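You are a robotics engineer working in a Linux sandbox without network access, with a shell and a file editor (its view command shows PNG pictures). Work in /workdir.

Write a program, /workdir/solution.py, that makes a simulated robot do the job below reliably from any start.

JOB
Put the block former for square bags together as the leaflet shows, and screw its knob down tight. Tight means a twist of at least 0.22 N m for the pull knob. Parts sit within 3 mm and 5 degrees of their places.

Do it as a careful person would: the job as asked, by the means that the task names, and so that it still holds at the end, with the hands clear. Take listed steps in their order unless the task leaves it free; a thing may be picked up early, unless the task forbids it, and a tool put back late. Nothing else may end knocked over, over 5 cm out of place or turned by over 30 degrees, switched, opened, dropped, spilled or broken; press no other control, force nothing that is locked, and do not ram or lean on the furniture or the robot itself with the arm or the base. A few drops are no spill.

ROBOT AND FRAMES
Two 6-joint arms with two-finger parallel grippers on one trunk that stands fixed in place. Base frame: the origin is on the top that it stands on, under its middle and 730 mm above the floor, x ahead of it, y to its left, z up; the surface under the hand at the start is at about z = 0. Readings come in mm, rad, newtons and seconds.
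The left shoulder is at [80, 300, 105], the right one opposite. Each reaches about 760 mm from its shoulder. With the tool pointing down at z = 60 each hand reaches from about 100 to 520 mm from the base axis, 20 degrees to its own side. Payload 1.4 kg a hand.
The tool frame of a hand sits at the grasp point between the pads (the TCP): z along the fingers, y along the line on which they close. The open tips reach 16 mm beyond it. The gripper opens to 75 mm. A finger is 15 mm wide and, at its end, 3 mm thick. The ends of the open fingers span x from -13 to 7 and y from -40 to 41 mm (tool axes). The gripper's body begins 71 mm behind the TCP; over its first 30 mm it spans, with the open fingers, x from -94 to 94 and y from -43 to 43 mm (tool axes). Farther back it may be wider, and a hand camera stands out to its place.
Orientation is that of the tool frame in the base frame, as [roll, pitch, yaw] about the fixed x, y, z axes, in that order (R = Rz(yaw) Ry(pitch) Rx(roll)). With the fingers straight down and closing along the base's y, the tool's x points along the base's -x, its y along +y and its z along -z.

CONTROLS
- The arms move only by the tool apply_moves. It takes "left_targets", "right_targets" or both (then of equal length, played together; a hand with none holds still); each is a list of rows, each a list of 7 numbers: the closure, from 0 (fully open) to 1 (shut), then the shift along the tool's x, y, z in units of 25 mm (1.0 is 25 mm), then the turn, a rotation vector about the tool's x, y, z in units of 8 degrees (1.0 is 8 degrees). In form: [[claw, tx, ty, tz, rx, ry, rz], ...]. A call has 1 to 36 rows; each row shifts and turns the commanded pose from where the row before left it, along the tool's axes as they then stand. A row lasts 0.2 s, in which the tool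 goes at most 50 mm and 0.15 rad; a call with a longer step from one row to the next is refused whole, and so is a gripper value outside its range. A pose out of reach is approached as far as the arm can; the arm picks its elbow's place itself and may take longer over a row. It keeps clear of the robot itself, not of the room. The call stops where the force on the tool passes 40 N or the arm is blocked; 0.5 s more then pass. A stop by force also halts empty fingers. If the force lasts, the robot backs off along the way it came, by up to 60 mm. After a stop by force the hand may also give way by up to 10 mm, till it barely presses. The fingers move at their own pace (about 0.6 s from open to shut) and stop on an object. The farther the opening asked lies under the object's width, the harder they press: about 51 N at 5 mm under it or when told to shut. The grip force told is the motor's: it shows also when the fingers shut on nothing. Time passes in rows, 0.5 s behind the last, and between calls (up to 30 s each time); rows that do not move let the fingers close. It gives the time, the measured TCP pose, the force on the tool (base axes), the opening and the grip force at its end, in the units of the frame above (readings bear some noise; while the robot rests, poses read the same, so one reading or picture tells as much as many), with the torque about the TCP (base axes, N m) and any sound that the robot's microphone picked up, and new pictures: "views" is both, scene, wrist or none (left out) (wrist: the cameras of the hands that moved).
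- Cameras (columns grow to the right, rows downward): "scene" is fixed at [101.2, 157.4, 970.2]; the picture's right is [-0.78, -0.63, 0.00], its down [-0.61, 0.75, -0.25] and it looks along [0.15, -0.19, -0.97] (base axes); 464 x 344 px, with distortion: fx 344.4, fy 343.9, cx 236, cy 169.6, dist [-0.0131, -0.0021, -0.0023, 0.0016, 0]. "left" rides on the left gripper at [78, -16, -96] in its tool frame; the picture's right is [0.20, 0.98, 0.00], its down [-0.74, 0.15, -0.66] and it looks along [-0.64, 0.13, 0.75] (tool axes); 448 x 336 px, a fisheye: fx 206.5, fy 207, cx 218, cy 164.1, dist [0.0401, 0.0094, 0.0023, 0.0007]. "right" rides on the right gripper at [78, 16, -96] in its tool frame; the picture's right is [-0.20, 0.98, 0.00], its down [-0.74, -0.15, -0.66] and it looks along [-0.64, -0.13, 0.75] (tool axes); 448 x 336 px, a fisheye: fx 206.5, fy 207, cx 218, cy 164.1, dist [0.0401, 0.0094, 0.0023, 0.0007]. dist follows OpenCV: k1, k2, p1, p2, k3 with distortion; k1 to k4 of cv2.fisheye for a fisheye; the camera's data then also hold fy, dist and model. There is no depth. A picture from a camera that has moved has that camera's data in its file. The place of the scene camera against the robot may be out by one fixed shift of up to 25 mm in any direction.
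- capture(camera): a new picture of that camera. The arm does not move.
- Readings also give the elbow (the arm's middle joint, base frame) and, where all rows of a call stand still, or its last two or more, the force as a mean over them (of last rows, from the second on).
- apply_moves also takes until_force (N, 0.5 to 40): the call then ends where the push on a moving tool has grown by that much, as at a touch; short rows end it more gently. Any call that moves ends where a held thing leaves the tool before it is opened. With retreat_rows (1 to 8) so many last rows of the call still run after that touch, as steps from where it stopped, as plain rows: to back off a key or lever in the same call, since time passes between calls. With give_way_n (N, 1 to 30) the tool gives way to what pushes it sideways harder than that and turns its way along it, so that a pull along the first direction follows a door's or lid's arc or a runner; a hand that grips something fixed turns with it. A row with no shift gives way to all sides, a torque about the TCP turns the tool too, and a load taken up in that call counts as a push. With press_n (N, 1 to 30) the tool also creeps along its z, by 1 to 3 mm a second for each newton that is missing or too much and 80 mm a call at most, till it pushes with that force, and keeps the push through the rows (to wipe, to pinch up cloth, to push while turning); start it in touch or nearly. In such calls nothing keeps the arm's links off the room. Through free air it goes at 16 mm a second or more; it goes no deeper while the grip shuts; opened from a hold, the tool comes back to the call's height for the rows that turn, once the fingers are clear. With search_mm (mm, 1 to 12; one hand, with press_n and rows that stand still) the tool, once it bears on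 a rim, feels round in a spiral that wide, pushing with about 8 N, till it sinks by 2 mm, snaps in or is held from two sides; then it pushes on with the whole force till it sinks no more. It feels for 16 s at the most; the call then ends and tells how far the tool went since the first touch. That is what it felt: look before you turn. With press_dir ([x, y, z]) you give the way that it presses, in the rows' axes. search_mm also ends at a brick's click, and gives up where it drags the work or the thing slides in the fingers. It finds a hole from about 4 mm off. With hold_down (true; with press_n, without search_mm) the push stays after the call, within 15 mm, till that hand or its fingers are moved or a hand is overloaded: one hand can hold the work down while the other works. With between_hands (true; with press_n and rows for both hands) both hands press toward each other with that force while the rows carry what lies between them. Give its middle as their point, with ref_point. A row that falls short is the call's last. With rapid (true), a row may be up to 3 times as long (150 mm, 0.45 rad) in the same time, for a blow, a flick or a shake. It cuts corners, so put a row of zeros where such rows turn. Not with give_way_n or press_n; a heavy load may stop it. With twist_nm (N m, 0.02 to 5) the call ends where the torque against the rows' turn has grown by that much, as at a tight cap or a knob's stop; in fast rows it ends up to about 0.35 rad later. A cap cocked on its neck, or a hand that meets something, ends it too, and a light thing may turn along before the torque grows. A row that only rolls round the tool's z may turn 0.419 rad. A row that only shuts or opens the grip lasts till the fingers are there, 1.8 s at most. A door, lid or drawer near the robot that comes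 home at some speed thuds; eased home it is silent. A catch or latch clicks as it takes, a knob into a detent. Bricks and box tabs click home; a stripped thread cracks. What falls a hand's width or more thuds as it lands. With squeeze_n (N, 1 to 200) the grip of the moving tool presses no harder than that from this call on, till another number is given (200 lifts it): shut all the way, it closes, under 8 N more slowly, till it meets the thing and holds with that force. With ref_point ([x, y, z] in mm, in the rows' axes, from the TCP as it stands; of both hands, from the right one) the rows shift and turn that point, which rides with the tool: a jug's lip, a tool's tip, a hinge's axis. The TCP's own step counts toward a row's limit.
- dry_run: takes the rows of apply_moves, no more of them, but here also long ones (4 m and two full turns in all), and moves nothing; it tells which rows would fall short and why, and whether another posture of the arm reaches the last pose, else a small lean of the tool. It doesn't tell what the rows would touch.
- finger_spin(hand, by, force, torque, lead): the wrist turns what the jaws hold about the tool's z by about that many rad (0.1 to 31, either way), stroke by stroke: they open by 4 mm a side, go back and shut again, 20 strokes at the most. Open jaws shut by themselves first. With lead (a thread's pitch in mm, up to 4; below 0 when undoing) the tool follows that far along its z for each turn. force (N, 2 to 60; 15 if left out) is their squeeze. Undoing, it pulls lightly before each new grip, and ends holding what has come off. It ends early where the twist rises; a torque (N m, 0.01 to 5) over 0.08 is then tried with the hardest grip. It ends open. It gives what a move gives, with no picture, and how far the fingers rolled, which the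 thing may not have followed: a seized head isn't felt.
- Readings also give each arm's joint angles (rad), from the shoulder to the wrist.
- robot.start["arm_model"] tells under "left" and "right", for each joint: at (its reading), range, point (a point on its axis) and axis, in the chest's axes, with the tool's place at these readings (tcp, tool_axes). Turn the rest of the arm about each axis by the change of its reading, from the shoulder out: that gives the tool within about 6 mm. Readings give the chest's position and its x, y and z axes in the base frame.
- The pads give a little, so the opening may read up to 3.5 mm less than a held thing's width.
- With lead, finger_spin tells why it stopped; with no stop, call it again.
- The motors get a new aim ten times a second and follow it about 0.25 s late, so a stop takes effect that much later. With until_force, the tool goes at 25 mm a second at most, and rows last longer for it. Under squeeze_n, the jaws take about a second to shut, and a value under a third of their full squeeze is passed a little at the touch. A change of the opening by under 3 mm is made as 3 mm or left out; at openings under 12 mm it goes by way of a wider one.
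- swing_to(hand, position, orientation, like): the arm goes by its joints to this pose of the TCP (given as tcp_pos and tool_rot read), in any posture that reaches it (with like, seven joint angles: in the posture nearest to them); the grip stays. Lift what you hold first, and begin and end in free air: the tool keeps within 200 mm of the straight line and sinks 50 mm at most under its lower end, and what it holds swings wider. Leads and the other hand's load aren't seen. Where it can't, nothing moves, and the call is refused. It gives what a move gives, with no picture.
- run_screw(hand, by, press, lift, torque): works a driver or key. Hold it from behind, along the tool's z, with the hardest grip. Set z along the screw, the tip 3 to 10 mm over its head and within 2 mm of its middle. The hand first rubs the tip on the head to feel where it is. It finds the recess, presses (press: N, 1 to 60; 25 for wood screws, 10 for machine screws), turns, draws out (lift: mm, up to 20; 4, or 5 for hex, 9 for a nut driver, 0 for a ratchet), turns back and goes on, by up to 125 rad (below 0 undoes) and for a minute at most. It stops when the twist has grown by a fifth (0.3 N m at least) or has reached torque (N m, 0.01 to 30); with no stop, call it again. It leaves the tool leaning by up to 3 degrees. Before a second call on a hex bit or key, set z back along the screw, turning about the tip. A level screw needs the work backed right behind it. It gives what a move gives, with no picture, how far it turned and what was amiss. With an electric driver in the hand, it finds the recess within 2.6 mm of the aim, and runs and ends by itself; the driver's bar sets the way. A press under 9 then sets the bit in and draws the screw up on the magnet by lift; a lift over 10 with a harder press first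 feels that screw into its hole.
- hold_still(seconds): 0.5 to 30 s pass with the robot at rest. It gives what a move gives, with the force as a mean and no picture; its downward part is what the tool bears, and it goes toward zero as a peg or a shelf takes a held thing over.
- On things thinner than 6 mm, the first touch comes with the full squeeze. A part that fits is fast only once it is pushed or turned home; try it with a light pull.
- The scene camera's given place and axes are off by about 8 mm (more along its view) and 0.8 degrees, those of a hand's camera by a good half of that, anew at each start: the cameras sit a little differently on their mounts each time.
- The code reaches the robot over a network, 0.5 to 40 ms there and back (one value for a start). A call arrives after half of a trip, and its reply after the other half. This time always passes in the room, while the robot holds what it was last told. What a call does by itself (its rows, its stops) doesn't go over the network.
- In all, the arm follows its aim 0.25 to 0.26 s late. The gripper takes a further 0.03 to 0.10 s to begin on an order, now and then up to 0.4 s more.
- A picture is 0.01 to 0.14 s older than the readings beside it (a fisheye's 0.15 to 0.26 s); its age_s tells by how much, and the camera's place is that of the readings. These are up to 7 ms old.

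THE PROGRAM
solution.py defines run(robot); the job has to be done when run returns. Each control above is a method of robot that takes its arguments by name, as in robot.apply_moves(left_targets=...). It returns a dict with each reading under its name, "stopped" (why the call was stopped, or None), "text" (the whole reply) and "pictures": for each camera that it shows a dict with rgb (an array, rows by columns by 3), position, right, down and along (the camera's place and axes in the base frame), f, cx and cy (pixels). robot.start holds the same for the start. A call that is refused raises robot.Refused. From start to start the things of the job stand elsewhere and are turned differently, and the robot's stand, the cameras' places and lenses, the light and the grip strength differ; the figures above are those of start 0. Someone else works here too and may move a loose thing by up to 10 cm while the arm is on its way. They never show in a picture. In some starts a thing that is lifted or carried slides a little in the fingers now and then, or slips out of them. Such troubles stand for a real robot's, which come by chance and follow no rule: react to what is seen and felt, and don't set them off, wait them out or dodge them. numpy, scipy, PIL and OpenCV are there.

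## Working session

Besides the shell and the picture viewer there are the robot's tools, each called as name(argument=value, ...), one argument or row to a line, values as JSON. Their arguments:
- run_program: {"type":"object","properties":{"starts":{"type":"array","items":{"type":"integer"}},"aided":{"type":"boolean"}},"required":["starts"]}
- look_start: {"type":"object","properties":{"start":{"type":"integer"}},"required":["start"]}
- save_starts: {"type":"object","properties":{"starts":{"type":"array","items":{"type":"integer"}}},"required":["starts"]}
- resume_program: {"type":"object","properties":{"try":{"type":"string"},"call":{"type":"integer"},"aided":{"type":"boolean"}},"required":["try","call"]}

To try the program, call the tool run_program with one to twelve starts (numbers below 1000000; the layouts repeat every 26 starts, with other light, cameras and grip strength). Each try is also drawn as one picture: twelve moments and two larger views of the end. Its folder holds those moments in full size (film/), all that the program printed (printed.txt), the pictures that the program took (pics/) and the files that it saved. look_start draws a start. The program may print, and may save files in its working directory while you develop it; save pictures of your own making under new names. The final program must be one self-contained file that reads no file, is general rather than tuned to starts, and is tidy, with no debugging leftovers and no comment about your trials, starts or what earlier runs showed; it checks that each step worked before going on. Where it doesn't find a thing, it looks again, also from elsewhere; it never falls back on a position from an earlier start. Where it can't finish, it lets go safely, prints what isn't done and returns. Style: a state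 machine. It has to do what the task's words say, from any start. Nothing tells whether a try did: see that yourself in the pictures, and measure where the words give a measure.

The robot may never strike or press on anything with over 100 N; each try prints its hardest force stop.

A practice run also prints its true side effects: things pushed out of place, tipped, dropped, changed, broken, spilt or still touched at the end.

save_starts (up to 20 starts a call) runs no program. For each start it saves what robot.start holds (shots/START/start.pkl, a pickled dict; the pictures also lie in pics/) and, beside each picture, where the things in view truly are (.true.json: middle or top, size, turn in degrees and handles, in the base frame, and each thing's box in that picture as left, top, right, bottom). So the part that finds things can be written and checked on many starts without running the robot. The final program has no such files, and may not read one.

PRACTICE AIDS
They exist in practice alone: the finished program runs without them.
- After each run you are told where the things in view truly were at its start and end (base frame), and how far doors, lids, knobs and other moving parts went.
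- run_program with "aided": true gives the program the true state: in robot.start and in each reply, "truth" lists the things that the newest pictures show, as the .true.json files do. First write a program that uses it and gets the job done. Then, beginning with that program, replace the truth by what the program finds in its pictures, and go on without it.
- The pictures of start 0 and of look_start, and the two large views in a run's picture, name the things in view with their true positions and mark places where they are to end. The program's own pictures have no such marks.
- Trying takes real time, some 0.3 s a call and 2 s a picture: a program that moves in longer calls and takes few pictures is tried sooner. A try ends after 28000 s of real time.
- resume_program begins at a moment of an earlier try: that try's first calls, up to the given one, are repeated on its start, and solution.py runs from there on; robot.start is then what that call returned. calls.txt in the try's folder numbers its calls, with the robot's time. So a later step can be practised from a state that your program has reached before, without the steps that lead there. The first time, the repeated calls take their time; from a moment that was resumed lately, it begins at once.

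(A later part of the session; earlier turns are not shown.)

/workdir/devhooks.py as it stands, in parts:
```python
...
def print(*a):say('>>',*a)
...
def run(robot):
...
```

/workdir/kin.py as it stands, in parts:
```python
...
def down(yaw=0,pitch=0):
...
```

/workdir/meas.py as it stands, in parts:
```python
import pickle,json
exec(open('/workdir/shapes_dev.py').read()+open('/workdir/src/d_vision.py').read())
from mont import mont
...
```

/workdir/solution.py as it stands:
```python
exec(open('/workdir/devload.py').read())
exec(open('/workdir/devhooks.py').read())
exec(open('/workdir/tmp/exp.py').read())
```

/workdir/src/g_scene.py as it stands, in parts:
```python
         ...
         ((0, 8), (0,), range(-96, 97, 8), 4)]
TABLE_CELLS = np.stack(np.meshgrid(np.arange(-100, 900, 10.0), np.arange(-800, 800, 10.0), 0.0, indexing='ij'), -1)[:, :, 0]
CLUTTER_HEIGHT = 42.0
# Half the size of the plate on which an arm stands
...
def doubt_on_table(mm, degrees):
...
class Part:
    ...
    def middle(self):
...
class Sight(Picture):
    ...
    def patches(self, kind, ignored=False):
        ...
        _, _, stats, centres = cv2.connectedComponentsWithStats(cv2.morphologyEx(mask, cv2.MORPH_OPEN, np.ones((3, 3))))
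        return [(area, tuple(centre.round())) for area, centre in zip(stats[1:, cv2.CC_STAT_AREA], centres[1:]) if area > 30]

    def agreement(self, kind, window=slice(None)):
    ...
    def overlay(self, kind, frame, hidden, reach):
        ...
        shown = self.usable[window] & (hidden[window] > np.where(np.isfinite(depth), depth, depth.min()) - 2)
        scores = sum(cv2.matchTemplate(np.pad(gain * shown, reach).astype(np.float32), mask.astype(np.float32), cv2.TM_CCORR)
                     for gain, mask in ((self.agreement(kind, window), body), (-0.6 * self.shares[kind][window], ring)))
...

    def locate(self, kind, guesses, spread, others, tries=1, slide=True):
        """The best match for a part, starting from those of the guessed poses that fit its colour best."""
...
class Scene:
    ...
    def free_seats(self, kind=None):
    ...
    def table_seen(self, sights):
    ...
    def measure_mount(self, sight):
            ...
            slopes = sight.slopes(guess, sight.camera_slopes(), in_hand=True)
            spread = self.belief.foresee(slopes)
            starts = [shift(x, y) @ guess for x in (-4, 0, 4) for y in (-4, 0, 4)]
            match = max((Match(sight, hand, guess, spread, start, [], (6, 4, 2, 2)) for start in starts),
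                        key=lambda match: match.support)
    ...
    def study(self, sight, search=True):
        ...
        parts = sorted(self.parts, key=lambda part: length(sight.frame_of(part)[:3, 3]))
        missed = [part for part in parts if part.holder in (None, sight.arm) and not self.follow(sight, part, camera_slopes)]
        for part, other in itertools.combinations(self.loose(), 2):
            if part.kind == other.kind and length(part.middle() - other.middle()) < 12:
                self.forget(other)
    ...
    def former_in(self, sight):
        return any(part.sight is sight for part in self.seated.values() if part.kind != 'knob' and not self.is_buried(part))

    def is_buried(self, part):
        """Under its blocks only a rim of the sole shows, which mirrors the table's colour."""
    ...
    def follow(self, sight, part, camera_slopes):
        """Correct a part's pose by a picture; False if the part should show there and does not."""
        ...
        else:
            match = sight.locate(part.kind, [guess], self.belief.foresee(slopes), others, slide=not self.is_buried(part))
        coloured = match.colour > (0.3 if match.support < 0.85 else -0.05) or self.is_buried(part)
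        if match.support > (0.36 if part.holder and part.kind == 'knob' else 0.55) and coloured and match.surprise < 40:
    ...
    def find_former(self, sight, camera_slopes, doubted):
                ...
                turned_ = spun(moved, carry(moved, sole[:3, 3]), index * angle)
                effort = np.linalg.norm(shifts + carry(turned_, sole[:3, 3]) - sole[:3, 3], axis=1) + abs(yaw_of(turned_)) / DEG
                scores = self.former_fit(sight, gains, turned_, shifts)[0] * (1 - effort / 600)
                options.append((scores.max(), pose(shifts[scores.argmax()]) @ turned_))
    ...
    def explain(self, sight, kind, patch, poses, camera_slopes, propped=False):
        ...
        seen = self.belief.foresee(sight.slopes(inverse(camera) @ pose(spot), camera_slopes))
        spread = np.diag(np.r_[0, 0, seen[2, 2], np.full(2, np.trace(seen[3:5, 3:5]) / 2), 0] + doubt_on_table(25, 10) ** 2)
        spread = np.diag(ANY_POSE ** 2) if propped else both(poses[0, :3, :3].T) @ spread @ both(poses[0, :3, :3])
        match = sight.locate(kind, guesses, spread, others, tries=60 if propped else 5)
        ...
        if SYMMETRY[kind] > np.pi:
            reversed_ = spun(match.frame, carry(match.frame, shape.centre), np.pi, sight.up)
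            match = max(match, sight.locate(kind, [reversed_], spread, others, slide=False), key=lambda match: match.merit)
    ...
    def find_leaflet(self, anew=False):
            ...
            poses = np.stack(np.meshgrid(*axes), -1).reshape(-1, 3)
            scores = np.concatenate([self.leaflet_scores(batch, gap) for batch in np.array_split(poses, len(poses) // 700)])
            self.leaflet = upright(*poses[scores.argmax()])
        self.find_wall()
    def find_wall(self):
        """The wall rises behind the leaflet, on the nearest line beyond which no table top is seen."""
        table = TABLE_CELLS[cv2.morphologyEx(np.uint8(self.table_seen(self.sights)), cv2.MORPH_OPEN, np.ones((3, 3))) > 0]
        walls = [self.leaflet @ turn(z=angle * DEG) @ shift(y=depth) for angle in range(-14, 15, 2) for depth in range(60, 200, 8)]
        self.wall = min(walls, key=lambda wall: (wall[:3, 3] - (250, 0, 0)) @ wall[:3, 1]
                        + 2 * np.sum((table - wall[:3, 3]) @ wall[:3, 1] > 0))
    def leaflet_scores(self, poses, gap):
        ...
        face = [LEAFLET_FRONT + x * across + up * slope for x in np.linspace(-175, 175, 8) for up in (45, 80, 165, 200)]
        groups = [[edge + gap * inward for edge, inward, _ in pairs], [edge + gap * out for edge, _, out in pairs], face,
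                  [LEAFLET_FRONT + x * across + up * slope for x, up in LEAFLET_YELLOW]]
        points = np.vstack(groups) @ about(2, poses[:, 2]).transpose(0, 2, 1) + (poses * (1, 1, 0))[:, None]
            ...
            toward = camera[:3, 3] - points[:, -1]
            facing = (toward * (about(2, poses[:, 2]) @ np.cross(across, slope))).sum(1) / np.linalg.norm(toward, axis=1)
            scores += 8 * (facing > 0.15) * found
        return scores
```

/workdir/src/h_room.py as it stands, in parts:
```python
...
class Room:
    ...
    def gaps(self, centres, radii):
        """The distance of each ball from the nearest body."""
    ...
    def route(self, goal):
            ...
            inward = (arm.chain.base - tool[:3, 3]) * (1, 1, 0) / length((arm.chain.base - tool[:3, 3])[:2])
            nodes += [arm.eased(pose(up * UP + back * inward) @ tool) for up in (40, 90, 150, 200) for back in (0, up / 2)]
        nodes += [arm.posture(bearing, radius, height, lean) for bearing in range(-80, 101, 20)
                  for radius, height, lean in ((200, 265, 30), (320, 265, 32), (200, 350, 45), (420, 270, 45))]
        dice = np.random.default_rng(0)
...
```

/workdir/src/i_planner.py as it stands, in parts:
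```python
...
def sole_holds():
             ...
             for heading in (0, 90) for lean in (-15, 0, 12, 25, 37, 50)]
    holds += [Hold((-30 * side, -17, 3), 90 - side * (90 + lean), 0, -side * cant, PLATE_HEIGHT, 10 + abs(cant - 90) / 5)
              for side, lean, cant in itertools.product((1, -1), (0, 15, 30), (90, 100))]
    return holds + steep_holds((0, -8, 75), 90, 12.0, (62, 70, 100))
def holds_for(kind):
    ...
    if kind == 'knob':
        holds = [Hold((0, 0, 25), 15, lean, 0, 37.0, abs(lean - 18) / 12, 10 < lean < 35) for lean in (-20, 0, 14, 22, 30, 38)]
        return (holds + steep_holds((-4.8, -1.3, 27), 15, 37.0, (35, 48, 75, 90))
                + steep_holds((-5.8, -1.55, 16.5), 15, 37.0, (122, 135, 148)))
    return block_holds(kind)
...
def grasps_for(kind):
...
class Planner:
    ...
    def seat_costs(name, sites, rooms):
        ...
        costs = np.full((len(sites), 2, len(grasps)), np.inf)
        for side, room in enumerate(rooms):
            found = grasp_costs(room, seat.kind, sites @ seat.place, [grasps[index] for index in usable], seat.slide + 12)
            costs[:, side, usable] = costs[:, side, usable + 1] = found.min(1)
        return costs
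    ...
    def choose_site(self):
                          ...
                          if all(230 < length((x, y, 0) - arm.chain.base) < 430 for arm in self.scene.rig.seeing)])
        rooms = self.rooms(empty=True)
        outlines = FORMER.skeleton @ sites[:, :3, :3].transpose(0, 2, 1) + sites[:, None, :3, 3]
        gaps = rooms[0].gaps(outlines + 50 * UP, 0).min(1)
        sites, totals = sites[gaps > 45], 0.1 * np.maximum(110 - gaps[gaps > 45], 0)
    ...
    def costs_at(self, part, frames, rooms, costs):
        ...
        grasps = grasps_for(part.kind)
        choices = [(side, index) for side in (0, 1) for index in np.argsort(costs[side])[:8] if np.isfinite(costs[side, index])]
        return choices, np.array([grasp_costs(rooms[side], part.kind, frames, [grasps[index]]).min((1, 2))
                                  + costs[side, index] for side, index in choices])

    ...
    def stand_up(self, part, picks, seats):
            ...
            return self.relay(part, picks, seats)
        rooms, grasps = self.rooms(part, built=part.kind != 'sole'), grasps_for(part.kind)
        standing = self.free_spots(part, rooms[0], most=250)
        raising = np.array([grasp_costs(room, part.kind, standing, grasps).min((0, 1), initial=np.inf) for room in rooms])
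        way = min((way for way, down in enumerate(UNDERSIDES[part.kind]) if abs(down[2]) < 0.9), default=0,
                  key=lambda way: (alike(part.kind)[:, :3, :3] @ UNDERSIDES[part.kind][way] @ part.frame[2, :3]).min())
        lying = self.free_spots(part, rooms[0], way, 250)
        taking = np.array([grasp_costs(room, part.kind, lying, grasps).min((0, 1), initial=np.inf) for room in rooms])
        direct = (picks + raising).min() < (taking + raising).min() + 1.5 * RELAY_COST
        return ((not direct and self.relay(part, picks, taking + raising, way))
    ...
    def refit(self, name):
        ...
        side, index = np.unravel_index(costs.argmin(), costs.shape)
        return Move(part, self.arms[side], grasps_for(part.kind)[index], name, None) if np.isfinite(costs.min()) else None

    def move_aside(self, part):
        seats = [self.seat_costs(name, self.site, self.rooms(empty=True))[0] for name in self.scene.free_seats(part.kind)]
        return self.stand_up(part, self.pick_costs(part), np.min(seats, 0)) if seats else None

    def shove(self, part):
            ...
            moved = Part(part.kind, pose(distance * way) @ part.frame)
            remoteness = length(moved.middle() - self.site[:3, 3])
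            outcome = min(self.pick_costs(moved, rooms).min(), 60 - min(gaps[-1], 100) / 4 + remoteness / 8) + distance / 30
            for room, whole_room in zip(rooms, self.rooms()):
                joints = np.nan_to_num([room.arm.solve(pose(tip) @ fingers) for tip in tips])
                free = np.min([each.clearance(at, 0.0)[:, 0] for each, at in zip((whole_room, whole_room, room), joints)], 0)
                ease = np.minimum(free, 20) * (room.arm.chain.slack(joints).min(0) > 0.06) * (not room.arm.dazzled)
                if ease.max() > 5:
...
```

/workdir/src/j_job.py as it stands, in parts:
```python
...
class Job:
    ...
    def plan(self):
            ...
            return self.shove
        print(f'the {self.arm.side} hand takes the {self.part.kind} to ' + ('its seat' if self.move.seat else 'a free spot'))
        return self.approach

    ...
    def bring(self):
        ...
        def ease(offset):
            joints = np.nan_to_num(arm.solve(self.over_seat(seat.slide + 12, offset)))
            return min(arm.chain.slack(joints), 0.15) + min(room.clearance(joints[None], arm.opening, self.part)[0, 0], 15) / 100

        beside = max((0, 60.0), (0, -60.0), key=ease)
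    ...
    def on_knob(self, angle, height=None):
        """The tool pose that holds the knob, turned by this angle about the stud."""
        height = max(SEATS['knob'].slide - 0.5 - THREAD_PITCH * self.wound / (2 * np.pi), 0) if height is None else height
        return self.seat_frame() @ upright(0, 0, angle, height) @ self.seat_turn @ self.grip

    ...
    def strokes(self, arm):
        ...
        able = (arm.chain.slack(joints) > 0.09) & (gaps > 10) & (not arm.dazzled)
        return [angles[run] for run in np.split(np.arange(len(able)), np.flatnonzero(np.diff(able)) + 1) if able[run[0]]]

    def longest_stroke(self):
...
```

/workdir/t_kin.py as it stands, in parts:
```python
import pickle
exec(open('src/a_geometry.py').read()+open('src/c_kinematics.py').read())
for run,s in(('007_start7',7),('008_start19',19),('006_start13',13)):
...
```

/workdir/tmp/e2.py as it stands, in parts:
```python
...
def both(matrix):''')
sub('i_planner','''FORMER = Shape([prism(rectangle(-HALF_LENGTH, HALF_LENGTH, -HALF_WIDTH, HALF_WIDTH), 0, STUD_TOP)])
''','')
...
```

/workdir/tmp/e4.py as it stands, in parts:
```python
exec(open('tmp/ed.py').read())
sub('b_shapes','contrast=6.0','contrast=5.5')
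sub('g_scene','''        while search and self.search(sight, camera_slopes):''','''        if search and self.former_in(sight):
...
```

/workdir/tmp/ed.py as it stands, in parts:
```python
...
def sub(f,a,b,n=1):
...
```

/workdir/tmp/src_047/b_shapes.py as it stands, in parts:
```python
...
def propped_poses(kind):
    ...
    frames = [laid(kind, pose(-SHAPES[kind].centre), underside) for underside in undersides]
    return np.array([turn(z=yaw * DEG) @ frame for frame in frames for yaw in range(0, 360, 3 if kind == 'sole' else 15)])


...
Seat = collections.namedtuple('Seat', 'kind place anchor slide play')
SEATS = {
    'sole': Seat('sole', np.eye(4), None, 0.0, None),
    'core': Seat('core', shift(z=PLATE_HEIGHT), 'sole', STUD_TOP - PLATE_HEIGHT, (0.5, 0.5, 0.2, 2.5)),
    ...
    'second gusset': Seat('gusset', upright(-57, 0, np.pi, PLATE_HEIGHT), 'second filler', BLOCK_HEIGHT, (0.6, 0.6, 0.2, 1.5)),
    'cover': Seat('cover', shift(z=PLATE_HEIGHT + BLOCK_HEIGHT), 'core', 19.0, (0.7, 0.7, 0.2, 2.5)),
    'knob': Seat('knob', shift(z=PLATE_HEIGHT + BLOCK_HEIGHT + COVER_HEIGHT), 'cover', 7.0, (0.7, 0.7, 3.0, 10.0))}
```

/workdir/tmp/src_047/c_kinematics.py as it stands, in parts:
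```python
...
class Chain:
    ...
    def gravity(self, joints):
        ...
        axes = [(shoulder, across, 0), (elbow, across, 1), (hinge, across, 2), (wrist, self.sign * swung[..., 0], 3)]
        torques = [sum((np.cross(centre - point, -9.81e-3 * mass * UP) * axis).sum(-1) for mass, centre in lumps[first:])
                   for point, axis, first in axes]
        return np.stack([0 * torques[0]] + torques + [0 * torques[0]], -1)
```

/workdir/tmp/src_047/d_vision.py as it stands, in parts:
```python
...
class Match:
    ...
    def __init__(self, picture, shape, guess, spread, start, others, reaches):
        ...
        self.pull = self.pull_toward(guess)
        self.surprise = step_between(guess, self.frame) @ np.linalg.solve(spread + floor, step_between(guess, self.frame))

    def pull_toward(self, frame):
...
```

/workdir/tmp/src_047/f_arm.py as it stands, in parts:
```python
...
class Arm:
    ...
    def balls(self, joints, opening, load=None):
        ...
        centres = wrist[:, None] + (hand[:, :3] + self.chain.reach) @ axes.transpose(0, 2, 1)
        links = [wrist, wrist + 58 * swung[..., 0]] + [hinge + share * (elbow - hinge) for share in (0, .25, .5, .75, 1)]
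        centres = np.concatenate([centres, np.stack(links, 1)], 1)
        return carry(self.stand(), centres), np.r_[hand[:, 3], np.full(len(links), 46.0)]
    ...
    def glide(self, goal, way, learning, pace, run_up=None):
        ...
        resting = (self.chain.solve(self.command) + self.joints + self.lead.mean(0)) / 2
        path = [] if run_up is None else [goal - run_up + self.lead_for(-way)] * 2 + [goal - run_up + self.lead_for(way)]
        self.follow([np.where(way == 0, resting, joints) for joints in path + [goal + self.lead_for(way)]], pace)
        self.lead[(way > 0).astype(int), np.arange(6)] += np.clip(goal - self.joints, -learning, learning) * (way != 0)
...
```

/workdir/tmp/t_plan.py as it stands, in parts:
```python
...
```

```bash
cd /workdir; python3 - <<'EOF'
exec(open('tmp/ed.py').read())
sub('b_shapes',"""    return np.array([turn(z=yaw * DEG) @ frame for frame in frames for yaw in range(0, 360, 3 if kind == 'sole' else 15)])
""","""    yaws = range(0, 360, 3 if kind == 'sole' else 15)
    return np.array([turn(z=yaw * DEG) @ frame for frame in frames for yaw in yaws])
""")
between('b_shapes',"SEATS = {\n","    'cover': Seat(","""DOVETAIL_PLAY = (0.6, 0.6, 0.2, 1.5)
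SEATS = {
    'sole': Seat('sole', np.eye(4), None, 0.0, None),
    'core': Seat('core', shift(z=PLATE_HEIGHT), 'sole', STUD_TOP - PLATE_HEIGHT, (0.5, 0.5, 0.2, 2.5)),
    'first filler': Seat('filler', upright(35.5, 0, 0, PLATE_HEIGHT), 'core', BLOCK_HEIGHT, DOVETAIL_PLAY),
    'second filler': Seat('filler', upright(-35.5, 0, np.pi, PLATE_HEIGHT), 'core', BLOCK_HEIGHT, DOVETAIL_PLAY),
    'first gusset': Seat('gusset', upright(57, 0, 0, PLATE_HEIGHT), 'first filler', BLOCK_HEIGHT, DOVETAIL_PLAY),
    'second gusset': Seat('gusset', upright(-57, 0, np.pi, PLATE_HEIGHT), 'second filler', BLOCK_HEIGHT, DOVETAIL_PLAY),
""")
sub('c_kinematics',"""        torques = [sum((np.cross(centre - point, -9.81e-3 * mass * UP) * axis).sum(-1) for mass, centre in lumps[first:])
                   for point, axis, first in axes]
""","""        torques = [sum((np.cross(centre - point, -9.81e-3 * mass * UP) * axis).sum(-1)
                       for mass, centre in lumps[first:]) for point, axis, first in axes]
""")
sub('d_vision',"""        self.surprise = step_between(guess, self.frame) @ np.linalg.solve(spread + floor, step_between(guess, self.frame))
""","""        moved = step_between(guess, self.frame)
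        self.surprise = moved @ np.linalg.solve(spread + floor, moved)
""")
sub('f_arm',"""        links = [wrist, wrist + 58 * swung[..., 0]] + [hinge + share * (elbow - hinge) for share in (0, .25, .5, .75, 1)]
""","""        links = [wrist, wrist + 58 * swung[..., 0], *np.linspace(hinge, elbow, 5)]
""")
sub('f_arm',"""        path = [] if run_up is None else [goal - run_up + self.lead_for(-way)] * 2 + [goal - run_up + self.lead_for(way)]
""","""        path = [] if run_up is None else [goal - run_up + self.lead_for(each) for each in (-way, -way, way)]
""")
sub('g_scene',"""TABLE_CELLS = np.stack(np.meshgrid(np.arange(-100, 900, 10.0), np.arange(-800, 800, 10.0), 0.0, indexing='ij'), -1)[:, :, 0]
""","""TABLE_CELLS = np.array([[(x, y, 0.0) for y in range(-800, 800, 10)] for x in range(-100, 900, 10)])
""")
sub('g_scene',"""        return [(area, tuple(centre.round())) for area, centre in zip(stats[1:, cv2.CC_STAT_AREA], centres[1:]) if area > 30]
""","""        areas = stats[1:, cv2.CC_STAT_AREA]
        return [(area, tuple(centre.round())) for area, centre in zip(areas, centres[1:]) if area > 30]
""")
sub('g_scene',"cv2.matchTemplate(np.pad(gain * shown, reach).astype(np.float32), mask.astype(np.float32), cv2.TM_CCORR)","cv2.matchTemplate(np.float32(np.pad(gain * shown, reach)), np.float32(mask), cv2.TM_CCORR)")
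sub('g_scene',"""        missed = [part for part in parts if part.holder in (None, sight.arm) and not self.follow(sight, part, camera_slopes)]
""","""        missed = [part for part in parts
                  if part.holder in (None, sight.arm) and not self.follow(sight, part, camera_slopes)]
""")
sub('g_scene',"""        return any(part.sight is sight for part in self.seated.values() if part.kind != 'knob' and not self.is_buried(part))
""","""        return any(part.sight is sight for part in self.seated.values()
                   if part.kind != 'knob' and not self.is_buried(part))
""")
sub('g_scene',"""            match = sight.locate(part.kind, [guess], self.belief.foresee(slopes), others, slide=not self.is_buried(part))
""","""            spread = self.belief.foresee(slopes)
            match = sight.locate(part.kind, [guess], spread, others, slide=not self.is_buried(part))
""")
sub('g_scene',"""                effort = np.linalg.norm(shifts + carry(turned_, sole[:3, 3]) - sole[:3, 3], axis=1) + abs(yaw_of(turned_)) / DEG
""","""                travel = np.linalg.norm(shifts + carry(turned_, sole[:3, 3]) - sole[:3, 3], axis=1)
                effort = travel + abs(yaw_of(turned_)) / DEG
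""")
sub('g_scene',"turned_","candidate",0)
sub('g_scene',"reversed_","facing_away",0)
sub('g_scene',"""        spread = np.diag(np.r_[0, 0, seen[2, 2], np.full(2, np.trace(seen[3:5, 3:5]) / 2), 0] + doubt_on_table(25, 10) ** 2)
""","""        tilt = np.trace(seen[3:5, 3:5]) / 2
        spread = np.diag((0, 0, seen[2, 2], tilt, tilt, 0) + doubt_on_table(25, 10) ** 2)
""")
sub('g_scene',"""            match = max(match, sight.locate(kind, [facing_away], spread, others, slide=False), key=lambda match: match.merit)
""","""            other = sight.locate(kind, [facing_away], spread, others, slide=False)
            match = other if other.merit > match.merit else match
""")
sub('g_scene',"""            scores = np.concatenate([self.leaflet_scores(batch, gap) for batch in np.array_split(poses, len(poses) // 700)])
""","""            batches = np.array_split(poses, len(poses) // 700)
            scores = np.concatenate([self.leaflet_scores(batch, gap) for batch in batches])
""")
sub('g_scene',"""        table = TABLE_CELLS[cv2.morphologyEx(np.uint8(self.table_seen(self.sights)), cv2.MORPH_OPEN, np.ones((3, 3))) > 0]
        walls = [self.leaflet @ turn(z=angle * DEG) @ shift(y=depth) for angle in range(-14, 15, 2) for depth in range(60, 200, 8)]
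""","""        seen = cv2.morphologyEx(np.uint8(self.table_seen(self.sights)), cv2.MORPH_OPEN, np.ones((3, 3)))
        table = TABLE_CELLS[seen > 0]
        walls = [self.leaflet @ turn(z=angle * DEG) @ shift(y=depth)
                 for angle in range(-14, 15, 2) for depth in range(60, 200, 8)]
""")
sub('g_scene',"""        groups = [[edge + gap * inward for edge, inward, _ in pairs], [edge + gap * out for edge, _, out in pairs], face,
                  [LEAFLET_FRONT""","""        groups = [[edge + gap * inward for edge, inward, _ in pairs], [edge + gap * out for edge, _, out in pairs],
                  face, [LEAFLET_FRONT""")
sub('g_scene',"""            facing = (toward * (about(2, poses[:, 2]) @ np.cross(across, slope))).sum(1) / np.linalg.norm(toward, axis=1)
""","""            normals = about(2, poses[:, 2]) @ np.cross(across, slope)
            facing = (toward * normals).sum(1) / np.linalg.norm(toward, axis=1)
""")
sub('h_room',"""            nodes += [arm.eased(pose(up * UP + back * inward) @ tool) for up in (40, 90, 150, 200) for back in (0, up / 2)]
""","""            nodes += [arm.eased(pose(up * UP + back * inward) @ tool)
                      for up in (40, 90, 150, 200) for back in (0, up / 2)]
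""")
sub('i_planner',"""    holds += [Hold((-30 * side, -17, 3), 90 - side * (90 + lean), 0, -side * cant, PLATE_HEIGHT, 10 + abs(cant - 90) / 5)
""","""    holds += [Hold((-30 * side, -17, 3), 90 - side * (90 + lean), 0, -side * cant, PLATE_HEIGHT, cant / 5 - 8)
""")
sub('i_planner',"""        holds = [Hold((0, 0, 25), 15, lean, 0, 37.0, abs(lean - 18) / 12, 10 < lean < 35) for lean in (-20, 0, 14, 22, 30, 38)]
""","""        holds = [Hold((0, 0, 25), 15, lean, 0, 37.0, abs(lean - 18) / 12, 10 < lean < 35)
                 for lean in (-20, 0, 14, 22, 30, 38)]
""")
sub('i_planner',"""        for side, room in enumerate(rooms):
            found = grasp_costs(room, seat.kind, sites @ seat.place, [grasps[index] for index in usable], seat.slide + 12)
""","""        for side, room in enumerate(rooms):
            found = grasp_costs(room, seat.kind, sites @ seat.place, [grasps[each] for each in usable], seat.slide + 12)
""")
sub('i_planner',"""        choices = [(side, index) for side in (0, 1) for index in np.argsort(costs[side])[:8] if np.isfinite(costs[side, index])]
""","""        choices = [(side, index) for side in (0, 1) for index in np.argsort(costs[side])[:8]
                   if np.isfinite(costs[side, index])]
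""")
between('i_planner',"        rooms, grasps = self.rooms(part, built=part.kind != 'sole'), grasps_for(part.kind)\n","        direct = (picks","""        rooms, grasps = self.rooms(part, built=part.kind != 'sole'), grasps_for(part.kind)
        way = min((way for way, down in enumerate(UNDERSIDES[part.kind]) if abs(down[2]) < 0.9), default=0,
                  key=lambda way: (alike(part.kind)[:, :3, :3] @ UNDERSIDES[part.kind][way] @ part.frame[2, :3]).min())
        raising, taking = np.array([
            [grasp_costs(room, part.kind, frames, grasps).min((0, 1), initial=np.inf) for room in rooms]
            for frames in (self.free_spots(part, rooms[0], 0, 250), self.free_spots(part, rooms[0], way, 250))])
""")
sub('i_planner',"""        return Move(part, self.arms[side], grasps_for(part.kind)[index], name, None) if np.isfinite(costs.min()) else None
""","""        move = Move(part, self.arms[side], grasps_for(part.kind)[index], name, None)
        return move if np.isfinite(costs.min()) else None
""")
sub('i_planner',"""        seats = [self.seat_costs(name, self.site, self.rooms(empty=True))[0] for name in self.scene.free_seats(part.kind)]
""","""        rooms = self.rooms(empty=True)
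        seats = [self.seat_costs(name, self.site, rooms)[0] for name in self.scene.free_seats(part.kind)]
""")
sub('i_planner',"""            remoteness = length(moved.middle() - self.site[:3, 3])
            outcome = min(self.pick_costs(moved, rooms).min(), 60 - min(gaps[-1], 100) / 4 + remoteness / 8) + distance / 30
""","""            halfway = 60 - min(gaps[-1], 100) / 4 + length(moved.middle() - self.site[:3, 3]) / 8
            outcome = min(self.pick_costs(moved, rooms).min(), halfway) + distance / 30
""")
sub('i_planner',"""                free = np.min([each.clearance(at, 0.0)[:, 0] for each, at in zip((whole_room, whole_room, room), joints)], 0)
""","""                stages = zip((whole_room, whole_room, room), joints)
                free = np.min([each.clearance(at, 0.0)[:, 0] for each, at in stages], 0)
""")
sub('j_job',"""        print(f'the {self.arm.side} hand takes the {self.part.kind} to ' + ('its seat' if self.move.seat else 'a free spot'))
""","""        goal = 'its seat' if self.move.seat else 'a free spot'
        print(f'the {self.arm.side} hand takes the {self.part.kind} to {goal}')
""")
sub('j_job',"""            return min(arm.chain.slack(joints), 0.15) + min(room.clearance(joints[None], arm.opening, self.part)[0, 0], 15) / 100
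""","""            gap = room.clearance(joints[None], arm.opening, self.part)[0, 0]
            return min(arm.chain.slack(joints), 0.15) + min(gap, 15) / 100
""")
sub('j_job',"""        height = max(SEATS['knob'].slide - 0.5 - THREAD_PITCH * self.wound / (2 * np.pi), 0) if height is None else height
""","""        if height is None:
            height = max(SEATS['knob'].slide - 0.5 - THREAD_PITCH * self.wound / (2 * np.pi), 0)
""")
sub('j_job',"""        return [angles[run] for run in np.split(np.arange(len(able)), np.flatnonzero(np.diff(able)) + 1) if able[run[0]]]
""","""        runs = np.split(np.arange(len(able)), np.flatnonzero(np.diff(able)) + 1)
        return [angles[run] for run in runs if able[run[0]]]
""")
EOF
awk 'length>120{print FILENAME":"FNR": "$0}' src/*.py; python3 tmp/build.py; python3 -m pyflakes solution.py 2>&1 | head; OMP_NUM_THREADS=1 python3 tmp/t_plan.py 047_start172 149 235;OMP_NUM_THREADS=1 python3 tmp/t_plan.py 047_start170 424
```

```text
2604 lines, longest 120
python3.13: No module named pyflakes
149 approach sole left [ 30. -17.   3.] [ 0.  1. -0.] None (array([523., 171.,  26.]), array([-0.85, -0.49, -0.17])) 1s
235 approach sole left [-30. -17.   3.] [ 0.5   0.87 -0.  ] None (array([510.,  78.,  26.]), array([ 0.  ,  0.98, -0.17])) 1s
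424 approach filler right [ 4.  0. 87.] [-0.9   0.   -0.44] None (array([390., 180.,   0.]), array([-0., -0.,  1.])) 3s
```

run_program(
  starts=[175,176,177,178,179,180,181,182,183,184,185,186],
)

```text
start 175: the program ran to its end; ended at 1046 s after 586 calls; force stops 0; side effects: none; picture: runs/048_start175/film.png
truly, at the start (base frame, mm): former sole middle [319.0, 239.0, 63.0], turned -12.0 degrees; core block middle [461.0, 322.0, 50.0], turned 179.0 degrees; filler block middle [478.0, 178.0, 50.0], turned 82.0 degrees; gusset block middle [697.0, 346.0, 50.0], turned -127.0 degrees; filler block middle [280.0, 119.0, 50.0], turned -51.0 degrees; gusset block middle [368.0, 139.0, 50.0], turned 131.0 degrees; cover plate middle [95.0, 115.0, 6.0], turned 26.0 degrees; pull knob middle [369.0, 525.0, 18.0], turned 68.0 degrees; leaflet middle [622.0, 56.0, 133.0], turned -144.0 degrees
truly, at the end (base frame, mm): former sole middle [211.0, -29.0, 63.0], turned -106.0 degrees; core block middle [210.0, -29.0, 56.0], turned 74.0 degrees; filler block middle [220.0, 5.0, 56.0], turned 74.0 degrees; gusset block middle [195.0, -82.0, 56.0], turned -106.0 degrees; filler block middle [201.0, -62.0, 56.0], turned -106.0 degrees; gusset block middle [226.0, 26.0, 56.0], turned 74.0 degrees; cover plate middle [211.0, -29.0, 112.0], turned -109.0 degrees; pull knob middle [211.0, -29.0, 135.0], turned -118.0 degrees
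the left hand takes the sole to its seat
the left hand takes the core to its seat
the left hand takes the filler to its seat
the left hand takes the filler to its seat
the left hand takes the gusset to its seat
the left hand takes the gusset to a free spot
the left hand takes the gusset to a free spot
the left hand takes the gusset to a free spot
the left hand takes the gusset to its seat
bring: the former is not seen where it should be
the left hand takes the cover to a free spot
the right hand takes the gusset to its seat
the left hand takes the cover to its seat
the left hand takes the knob to its seat
Not done: the second gusset does not sit right

start 176: the program ran to its end; ended at 885 s after 498 calls; force stops 0; side effects: none; picture: runs/048_start176/film.png
truly, at the start (base frame, mm): former sole middle [119.0, 73.0, 63.0], turned 102.0 degrees; core block middle [359.0, -10.0, 50.0], turned -132.0 degrees; filler block middle [300.0, 505.0, 50.0], turned 113.0 degrees; gusset block middle [265.0, 322.0, 50.0], turned 134.0 degrees; filler block middle [249.0, -162.0, 50.0], turned -79.0 degrees; gusset block middle [299.0, 124.0, 50.0], turned -101.0 degrees; cover plate middle [62.0, -109.0, 6.0], turned 1.0 degrees; pull knob middle [400.0, 84.0, 18.0], turned -43.0 degrees; leaflet middle [595.0, 115.0, 133.0], turned -94.0 degrees; banded white bag stack middle [610.0, 660.0, 19.0], turned 2.0 degrees
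truly, at the end (base frame, mm): former sole middle [215.0, -3.0, 63.0], turned 100.0 degrees; core block middle [215.0, -4.0, 56.0], turned -80.0 degrees; filler block middle [209.0, 31.0, 56.0], turned 100.0 degrees; gusset block middle [205.0, 52.0, 56.0], turned 100.0 degrees; filler block middle [221.0, -38.0, 56.0], turned -80.0 degrees; gusset block middle [224.0, -59.0, 56.0], turned -80.0 degrees; cover plate middle [215.0, -3.0, 112.0], turned -80.0 degrees; pull knob middle [215.0, -3.0, 135.0], turned -37.0 degrees
the left hand takes the sole to its seat
the right hand takes the core to its seat
the right hand takes the filler to its seat
the left hand takes the filler to its seat
the left hand takes the gusset to its seat
the left hand takes the gusset to its seat
the right hand takes the cover to its seat
the right hand takes the knob to its seat
The former is put together, and its knob is tight with 0.47 N m.

start 177: the program ran to its end; ended at 1019 s after 565 calls; force stops 0; side effects: none; picture: runs/048_start177/film.png
truly, at the start (base frame, mm): former sole middle [385.0, 196.0, 63.0], turned -1.0 degrees; core block middle [356.0, -32.0, 50.0], turned 96.0 degrees; filler block middle [155.0, 72.0, 50.0], turned -84.0 degrees; gusset block middle [128.0, -79.0, 50.0], turned -168.0 degrees; filler block middle [469.0, -258.0, 50.0], turned -20.0 degrees; gusset block middle [264.0, -350.0, 50.0], turned 31.0 degrees; cover plate middle [292.0, -147.0, 6.0], turned -32.0 degrees; pull knob middle [301.0, 59.0, 18.0], turned 155.0 degrees; leaflet middle [622.0, -58.0, 133.0], turned -89.0 degrees; banded white bag stack middle [660.0, 510.0, 19.0], turned 2.0 degrees
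truly, at the end (base frame, mm): former sole middle [230.0, -55.0, 63.0], turned -80.0 degrees; core block middle [230.0, -54.0, 56.0], turned 99.0 degrees; filler block middle [235.0, -89.0, 56.0], turned -81.0 degrees; gusset block middle [239.0, -110.0, 56.0], turned -81.0 degrees; filler block middle [225.0, -20.0, 56.0], turned 99.0 degrees; gusset block middle [222.0, 1.0, 56.0], turned 99.0 degrees; cover plate middle [230.0, -55.0, 112.0], turned 99.0 degrees; pull knob middle [230.0, -55.0, 135.0], turned 110.0 degrees
the right hand takes the cover to a free spot
grasp: the cover is no longer seen
the right hand takes the cover to a free spot
the left hand takes the sole to its seat
the left hand takes the core to its seat
the right hand takes the filler to its seat
the left hand takes the filler to its seat
the right hand takes the gusset to its seat
the right hand takes the gusset to a free spot
the right hand takes the gusset to its seat
the right hand takes the cover to its seat
the left hand takes the knob to its seat
The former is put together, and its knob is tight with 0.47 N m.

start 178: the program ran to its end; ended at 1129 s after 650 calls; force stops 0; side effects: none; picture: runs/048_start178/film.png
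truly, at the start (base frame, mm): former sole middle [135.0, 43.0, 63.0], turned 140.0 degrees; core block middle [376.0, 303.0, 50.0], turned -68.0 degrees; filler block middle [298.0, -42.0, 50.0], turned 118.0 degrees; gusset block middle [396.0, 0.0, 50.0], turned 107.0 degrees; filler block middle [332.0, 172.0, 50.0], turned 31.0 degrees; gusset block middle [457.0, -82.0, 50.0], turned 92.0 degrees; cover plate middle [281.0, -164.0, 6.0], turned -2.0 degrees; pull knob middle [262.0, 84.0, 18.0], turned -111.0 degrees; leaflet middle [639.0, -18.0, 133.0], turned -93.0 degrees; banded white bag stack middle [660.0, 610.0, 19.0], turned 2.0 degrees
truly, at the end (base frame, mm): former sole middle [168.0, 28.0, 63.0], turned 88.0 degrees; core block middle [168.0, 29.0, 56.0], turned -92.0 degrees; filler block middle [169.0, 64.0, 56.0], turned 89.0 degrees; gusset block middle [166.0, -27.0, 56.0], turned -92.0 degrees; filler block middle [167.0, -6.0, 56.0], turned -92.0 degrees; gusset block middle [169.0, 86.0, 56.0], turned 90.0 degrees; cover plate middle [168.0, 29.0, 112.0], turned 88.0 degrees; pull knob middle [168.0, 28.0, 135.0], turned 159.0 degrees
the right hand takes the sole to its seat
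the left hand takes the core to its seat
the right hand takes the filler to its seat
the left hand takes the filler to its seat
the right hand takes the gusset to its seat
the right hand takes the gusset to a free spot
the left hand takes the gusset to its seat
the right hand takes the cover to its seat
the right hand takes the knob to its seat
The former is put together, and its knob is tight with 0.44 N m.

start 179: the program ran to its end; ended at 848 s after 478 calls; force stops 0; side effects: none; picture: runs/048_start179/film.png
truly, at the start (base frame, mm): former sole middle [457.0, -149.0, 63.0], turned 110.0 degrees; core block middle [449.0, 142.0, 50.0], turned -168.0 degrees; filler block middle [172.0, 187.0, 50.0], turned -126.0 degrees; gusset block middle [368.0, 210.0, 50.0], turned 119.0 degrees; filler block middle [212.0, -174.0, 50.0], turned -119.0 degrees; gusset block middle [357.0, -226.0, 50.0], turned -102.0 degrees; cover plate middle [283.0, -343.0, 6.0], turned -147.0 degrees; pull knob middle [207.0, 126.0, 18.0], turned -90.0 degrees; leaflet middle [660.0, 56.0, 133.0], turned -93.0 degrees; banded white bag stack middle [660.0, 510.0, 19.0], turned 2.0 degrees
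truly, at the end (base frame, mm): former sole middle [274.0, -19.0, 63.0], turned 90.0 degrees; core block middle [275.0, -20.0, 56.0], turned 90.0 degrees; filler block middle [275.0, 16.0, 56.0], turned 89.0 degrees; gusset block middle [275.0, 37.0, 56.0], turned 89.0 degrees; filler block middle [274.0, -55.0, 56.0], turned -90.0 degrees; gusset block middle [274.0, -76.0, 56.0], turned -90.0 degrees; cover plate middle [274.0, -19.0, 112.0], turned -91.0 degrees; pull knob middle [274.0, -19.0, 135.0], turned -110.0 degrees
the right hand takes the sole to its seat
the left hand takes the core to its seat
the left hand takes the filler to its seat
the left hand takes the filler to its seat
the right hand takes the gusset to its seat
the left hand takes the gusset to its seat
the right hand takes the cover to its seat
the right hand takes the knob to its seat
The former is put together, and its knob is tight with 0.46 N m.

start 180: the program ran to its end; ended at 994 s after 553 calls; force stops 0; side effects: none; picture: runs/048_start180/film.png
truly, at the start (base frame, mm): former sole middle [323.0, -29.0, 63.0], turned -76.0 degrees; core block middle [469.0, -213.0, 50.0], turned -29.0 degrees; filler block middle [220.0, 39.0, 50.0], turned -96.0 degrees; gusset block middle [245.0, -137.0, 50.0], turned 11.0 degrees; filler block middle [368.0, -347.0, 50.0], turned -127.0 degrees; gusset block middle [524.0, -354.0, 50.0], turned -59.0 degrees; cover plate middle [523.0, -481.0, 6.0], turned 60.0 degrees; pull knob middle [377.0, -243.0, 18.0], turned 103.0 degrees; banded white bag stack middle [247.0, 474.0, 19.0], turned 47.0 degrees; leaflet middle [699.0, -9.0, 133.0], turned -40.0 degrees
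truly, at the end (base frame, mm): former sole middle [311.0, -3.0, 63.0], turned -111.0 degrees; core block middle [312.0, -3.0, 56.0], turned 69.0 degrees; filler block middle [325.0, 29.0, 56.0], turned 69.0 degrees; gusset block middle [292.0, -55.0, 56.0], turned -111.0 degrees; filler block middle [300.0, -36.0, 56.0], turned -111.0 degrees; gusset block middle [333.0, 49.0, 56.0], turned 69.0 degrees; cover plate middle [311.0, -3.0, 112.0], turned 70.0 degrees; pull knob middle [311.0, -3.0, 135.0], turned 21.0 degrees; banded white bag stack middle [247.0, 474.0, 19.0], turned 47.0 degrees
the left hand takes the sole to its seat
the right hand takes the core to its seat
the right hand takes the filler to its seat
the left hand takes the filler to a free spot
the right hand takes the filler to its seat
the right hand takes the gusset to its seat
the left hand takes the gusset to its seat
the right hand takes the cover to its seat
the right hand takes the knob to its seat
The former is put together, and its knob is tight with 0.47 N m.

start 181: the program ran to its end; ended at 1111 s after 631 calls; force stops 0; side effects: none; picture: runs/048_start181/film.png
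truly, at the start (base frame, mm): former sole middle [383.0, -16.0, 63.0], turned -166.0 degrees; core block middle [655.0, 75.0, 50.0], turned -142.0 degrees; filler block middle [385.0, 170.0, 50.0], turned 33.0 degrees; gusset block middle [484.0, -149.0, 50.0], turned -69.0 degrees; filler block middle [260.0, -122.0, 50.0], turned 89.0 degrees; gusset block middle [117.0, -81.0, 50.0], turned -176.0 degrees; cover plate middle [245.0, 86.0, 6.0], turned 3.0 degrees; pull knob middle [455.0, 140.0, 18.0], turned 154.0 degrees; leaflet middle [479.0, -334.0, 133.0], turned -177.0 degrees
truly, at the end (base frame, mm): former sole middle [271.0, 43.0, 63.0], turned 106.0 degrees; core block middle [271.0, 43.0, 56.0], turned 107.0 degrees; filler block middle [282.0, 10.0, 56.0], turned -73.0 degrees; gusset block middle [288.0, -10.0, 56.0], turned -73.0 degrees; filler block middle [261.0, 77.0, 56.0], turned 107.0 degrees; gusset block middle [255.0, 97.0, 56.0], turned 107.0 degrees; cover plate middle [271.0, 43.0, 112.0], turned -74.0 degrees; pull knob middle [271.0, 43.0, 135.0], turned 25.0 degrees; leaflet middle [479.0, -334.0, 133.0], turned -177.0 degrees
the left hand takes the cover to a free spot
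the left hand takes the sole to its seat
the left hand takes the core to a free spot
the left hand takes the core to its seat
the left hand takes the filler to its seat
the left hand takes the filler to its seat
the right hand takes the gusset to a free spot
the left hand takes the gusset to its seat
the left hand takes the gusset to a free spot
set_down: the left arm stopped: stopped in row 5 (left hand): the held thing left the tool; the commanded pose is now the measured one
the gusset has slipped out of the hand
the right hand takes the gusset to a free spot
the left hand takes the gusset to its seat
the left hand takes the cover to its seat
the left hand takes the knob to its seat
The former is put together, and its knob is tight with 0.46 N m.

start 182: the program ran to its end; ended at 848 s after 478 calls; force stops 0; side effects: none; picture: runs/048_start182/film.png
truly, at the start (base frame, mm): former sole middle [186.0, -58.0, 63.0], turned -83.0 degrees; core block middle [280.0, -177.0, 50.0], turned 150.0 degrees; filler block middle [274.0, 230.0, 50.0], turned 112.0 degrees; gusset block middle [350.0, 202.0, 50.0], turned -175.0 degrees; filler block middle [291.0, -5.0, 50.0], turned 29.0 degrees; gusset block middle [366.0, -283.0, 50.0], turned -76.0 degrees; cover plate middle [475.0, -171.0, 6.0], turned -176.0 degrees; pull knob middle [493.0, 184.0, 18.0], turned 100.0 degrees; banded white bag stack middle [660.0, 510.0, 19.0], turned 2.0 degrees; leaflet middle [661.0, -37.0, 133.0], turned -89.0 degrees
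truly, at the end (base frame, mm): former sole middle [181.0, 25.0, 63.0], turned -98.0 degrees; core block middle [181.0, 25.0, 56.0], turned -98.0 degrees; filler block middle [186.0, 60.0, 56.0], turned 82.0 degrees; gusset block middle [189.0, 81.0, 56.0], turned 82.0 degrees; filler block middle [176.0, -9.0, 56.0], turned -98.0 degrees; gusset block middle [173.0, -30.0, 56.0], turned -98.0 degrees; cover plate middle [181.0, 25.0, 112.0], turned -98.0 degrees; pull knob middle [181.0, 25.0, 135.0], turned -53.0 degrees
the left hand takes the sole to its seat
the right hand takes the core to its seat
the left hand takes the filler to its seat
the left hand takes the filler to its seat
the left hand takes the gusset to its seat
the right hand takes the gusset to its seat
the right hand takes the cover to its seat
the left hand takes the knob to its seat
The former is put together, and its knob is tight with 0.44 N m.

start 183: the program ran to its end; ended at 935 s after 520 calls; force stops 0; side effects: none; picture: runs/048_start183/film.png
truly, at the start (base frame, mm): former sole middle [173.0, 105.0, 63.0], turned 174.0 degrees; core block middle [401.0, 120.0, 50.0], turned 24.0 degrees; filler block middle [403.0, 223.0, 50.0], turned 172.0 degrees; gusset block middle [279.0, -47.0, 50.0], turned 28.0 degrees; filler block middle [319.0, -398.0, 50.0], turned 147.0 degrees; gusset block middle [477.0, -175.0, 50.0], turned -38.0 degrees; cover plate middle [140.0, -147.0, 6.0], turned 70.0 degrees; banded white bag stack middle [660.0, 510.0, 19.0], turned 2.0 degrees; leaflet middle [649.0, -30.0, 133.0], turned -91.0 degrees
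truly, at the end (base frame, mm): former sole middle [146.0, 47.0, 63.0], turned 83.0 degrees; core block middle [145.0, 47.0, 56.0], turned -97.0 degrees; filler block middle [150.0, 82.0, 56.0], turned 83.0 degrees; gusset block middle [138.0, -8.0, 56.0], turned -97.0 degrees; filler block middle [142.0, 12.0, 56.0], turned -97.0 degrees; gusset block middle [153.0, 103.0, 56.0], turned 83.0 degrees; cover plate middle [146.0, 47.0, 112.0], turned -97.0 degrees; pull knob middle [146.0, 47.0, 135.0], turned -169.0 degrees
the left hand takes the sole to its seat
the left hand takes the core to its seat
the left hand takes the filler to its seat
the right hand takes the filler to its seat
the right hand takes the gusset to its seat
the left hand takes the gusset to its seat
the left hand takes the cover to a free spot
grasp: the left arm stopped: out of reach
the left hand takes the cover to a free spot
the right hand takes the cover to its seat
the left hand takes the knob to its seat
The former is put together, and its knob is tight with 0.51 N m.

start 184: the program ran to its end; ended at 976 s after 555 calls; force stops 0; side effects: none; picture: runs/048_start184/film.png
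truly, at the start (base frame, mm): former sole middle [191.0, 156.0, 63.0], turned -27.0 degrees; core block middle [384.0, 253.0, 50.0], turned 25.0 degrees; filler block middle [411.0, 116.0, 50.0], turned 104.0 degrees; gusset block middle [247.0, 298.0, 50.0], turned -151.0 degrees; filler block middle [228.0, -114.0, 50.0], turned -30.0 degrees; gusset block middle [260.0, -285.0, 50.0], turned -116.0 degrees; cover plate middle [359.0, -178.0, 6.0], turned 63.0 degrees; pull knob middle [473.0, 289.0, 18.0], turned 164.0 degrees; leaflet middle [650.0, 63.0, 133.0], turned -84.0 degrees; banded white bag stack middle [660.0, 610.0, 19.0], turned 2.0 degrees
truly, at the end (base frame, mm): former sole middle [283.0, 47.0, 63.0], turned -87.0 degrees; core block middle [283.0, 47.0, 56.0], turned -86.0 degrees; filler block middle [281.0, 82.0, 56.0], turned 94.0 degrees; gusset block middle [279.0, 103.0, 56.0], turned 94.0 degrees; filler block middle [285.0, 11.0, 56.0], turned -86.0 degrees; gusset block middle [287.0, -10.0, 56.0], turned -86.0 degrees; cover plate middle [283.0, 46.0, 112.0], turned 93.0 degrees; pull knob middle [283.0, 47.0, 135.0], turned 41.0 degrees
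the left hand takes the sole to its seat
the left hand takes the core to its seat
the left hand takes the filler to its seat
the left hand takes the filler to its seat
the right hand takes the gusset to its seat
the left hand takes the gusset to its seat
the right hand takes the cover to its seat
the left hand takes the knob to its seat
The former is put together, and its knob is tight with 0.54 N m.

start 185: the program ran to its end; ended at 942 s after 546 calls; force stops 0; side effects: none; picture: runs/048_start185/film.png
truly, at the start (base frame, mm): former sole middle [254.0, 3.0, 63.0], turned -18.0 degrees; core block middle [398.0, -4.0, 50.0], turned -68.0 degrees; filler block middle [342.0, 177.0, 50.0], turned -178.0 degrees; gusset block middle [132.0, 117.0, 50.0], turned 110.0 degrees; filler block middle [465.0, -77.0, 50.0], turned -86.0 degrees; gusset block middle [118.0, -27.0, 50.0], turned 120.0 degrees; cover plate middle [357.0, -166.0, 6.0], turned 167.0 degrees; pull knob middle [363.0, 88.0, 18.0], turned 10.0 degrees; leaflet middle [637.0, 156.0, 133.0], turned -94.0 degrees; banded white bag stack middle [660.0, 610.0, 19.0], turned 2.0 degrees
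truly, at the end (base frame, mm): former sole middle [249.0, -2.0, 63.0], turned -80.0 degrees; core block middle [249.0, -2.0, 56.0], turned -80.0 degrees; filler block middle [244.0, 33.0, 56.0], turned 99.0 degrees; gusset block middle [240.0, 54.0, 56.0], turned 99.0 degrees; filler block middle [255.0, -37.0, 56.0], turned -81.0 degrees; gusset block middle [258.0, -57.0, 56.0], turned -81.0 degrees; cover plate middle [250.0, -2.0, 112.0], turned -80.0 degrees; pull knob middle [249.0, -2.0, 135.0], turned -4.0 degrees
the left hand takes the sole to its seat
the left hand takes the core to its seat
the left hand takes the filler to its seat
the right hand takes the filler to its seat
the right hand takes the gusset to its seat
the right hand takes the gusset to a free spot
the left hand takes the gusset to its seat
the right hand takes the cover to its seat
the left hand takes the knob to its seat
The former is put together, and its knob is tight with 0.43 N m.

start 186: the program ran to its end; ended at 1039 s after 563 calls; force stops 0; side effects: none; picture: runs/048_start186/film.png
truly, at the start (base frame, mm): former sole middle [307.0, -340.0, 63.0], turned -62.0 degrees; core block middle [557.0, -250.0, 50.0], turned 105.0 degrees; filler block middle [308.0, -59.0, 50.0], turned -49.0 degrees; gusset block middle [279.0, 73.0, 50.0], turned -15.0 degrees; filler block middle [568.0, -370.0, 50.0], turned -119.0 degrees; gusset block middle [371.0, -480.0, 50.0], turned -103.0 degrees; cover plate middle [344.0, -180.0, 6.0], turned -34.0 degrees; pull knob middle [175.0, -6.0, 18.0], turned -175.0 degrees; banded white bag stack middle [247.0, 474.0, 19.0], turned 47.0 degrees; leaflet middle [617.0, 82.0, 133.0], turned -43.0 degrees
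truly, at the end (base frame, mm): former sole middle [182.0, 35.0, 63.0], turned 85.0 degrees; core block middle [183.0, 36.0, 56.0], turned 85.0 degrees; filler block middle [187.0, 71.0, 56.0], turned 84.0 degrees; gusset block middle [178.0, -20.0, 56.0], turned -95.0 degrees; filler block middle [180.0, 1.0, 56.0], turned -95.0 degrees; gusset block middle [189.0, 92.0, 56.0], turned 84.0 degrees; cover plate middle [183.0, 35.0, 112.0], turned 85.0 degrees; pull knob middle [182.0, 35.0, 135.0], turned 95.0 degrees; banded white bag stack middle [247.0, 474.0, 19.0], turned 47.0 degrees
the left hand takes the knob to a free spot
the right hand takes the sole to its seat
the right hand takes the core to a free spot
the left hand takes the core to its seat
the right hand takes the filler to its seat
the right hand takes the filler to its seat
the right hand takes the gusset to its seat
the left hand takes the gusset to its seat
the right hand takes the cover to its seat
the right hand takes the knob to its seat
The former is put together, and its knob is tight with 0.46 N m.
```

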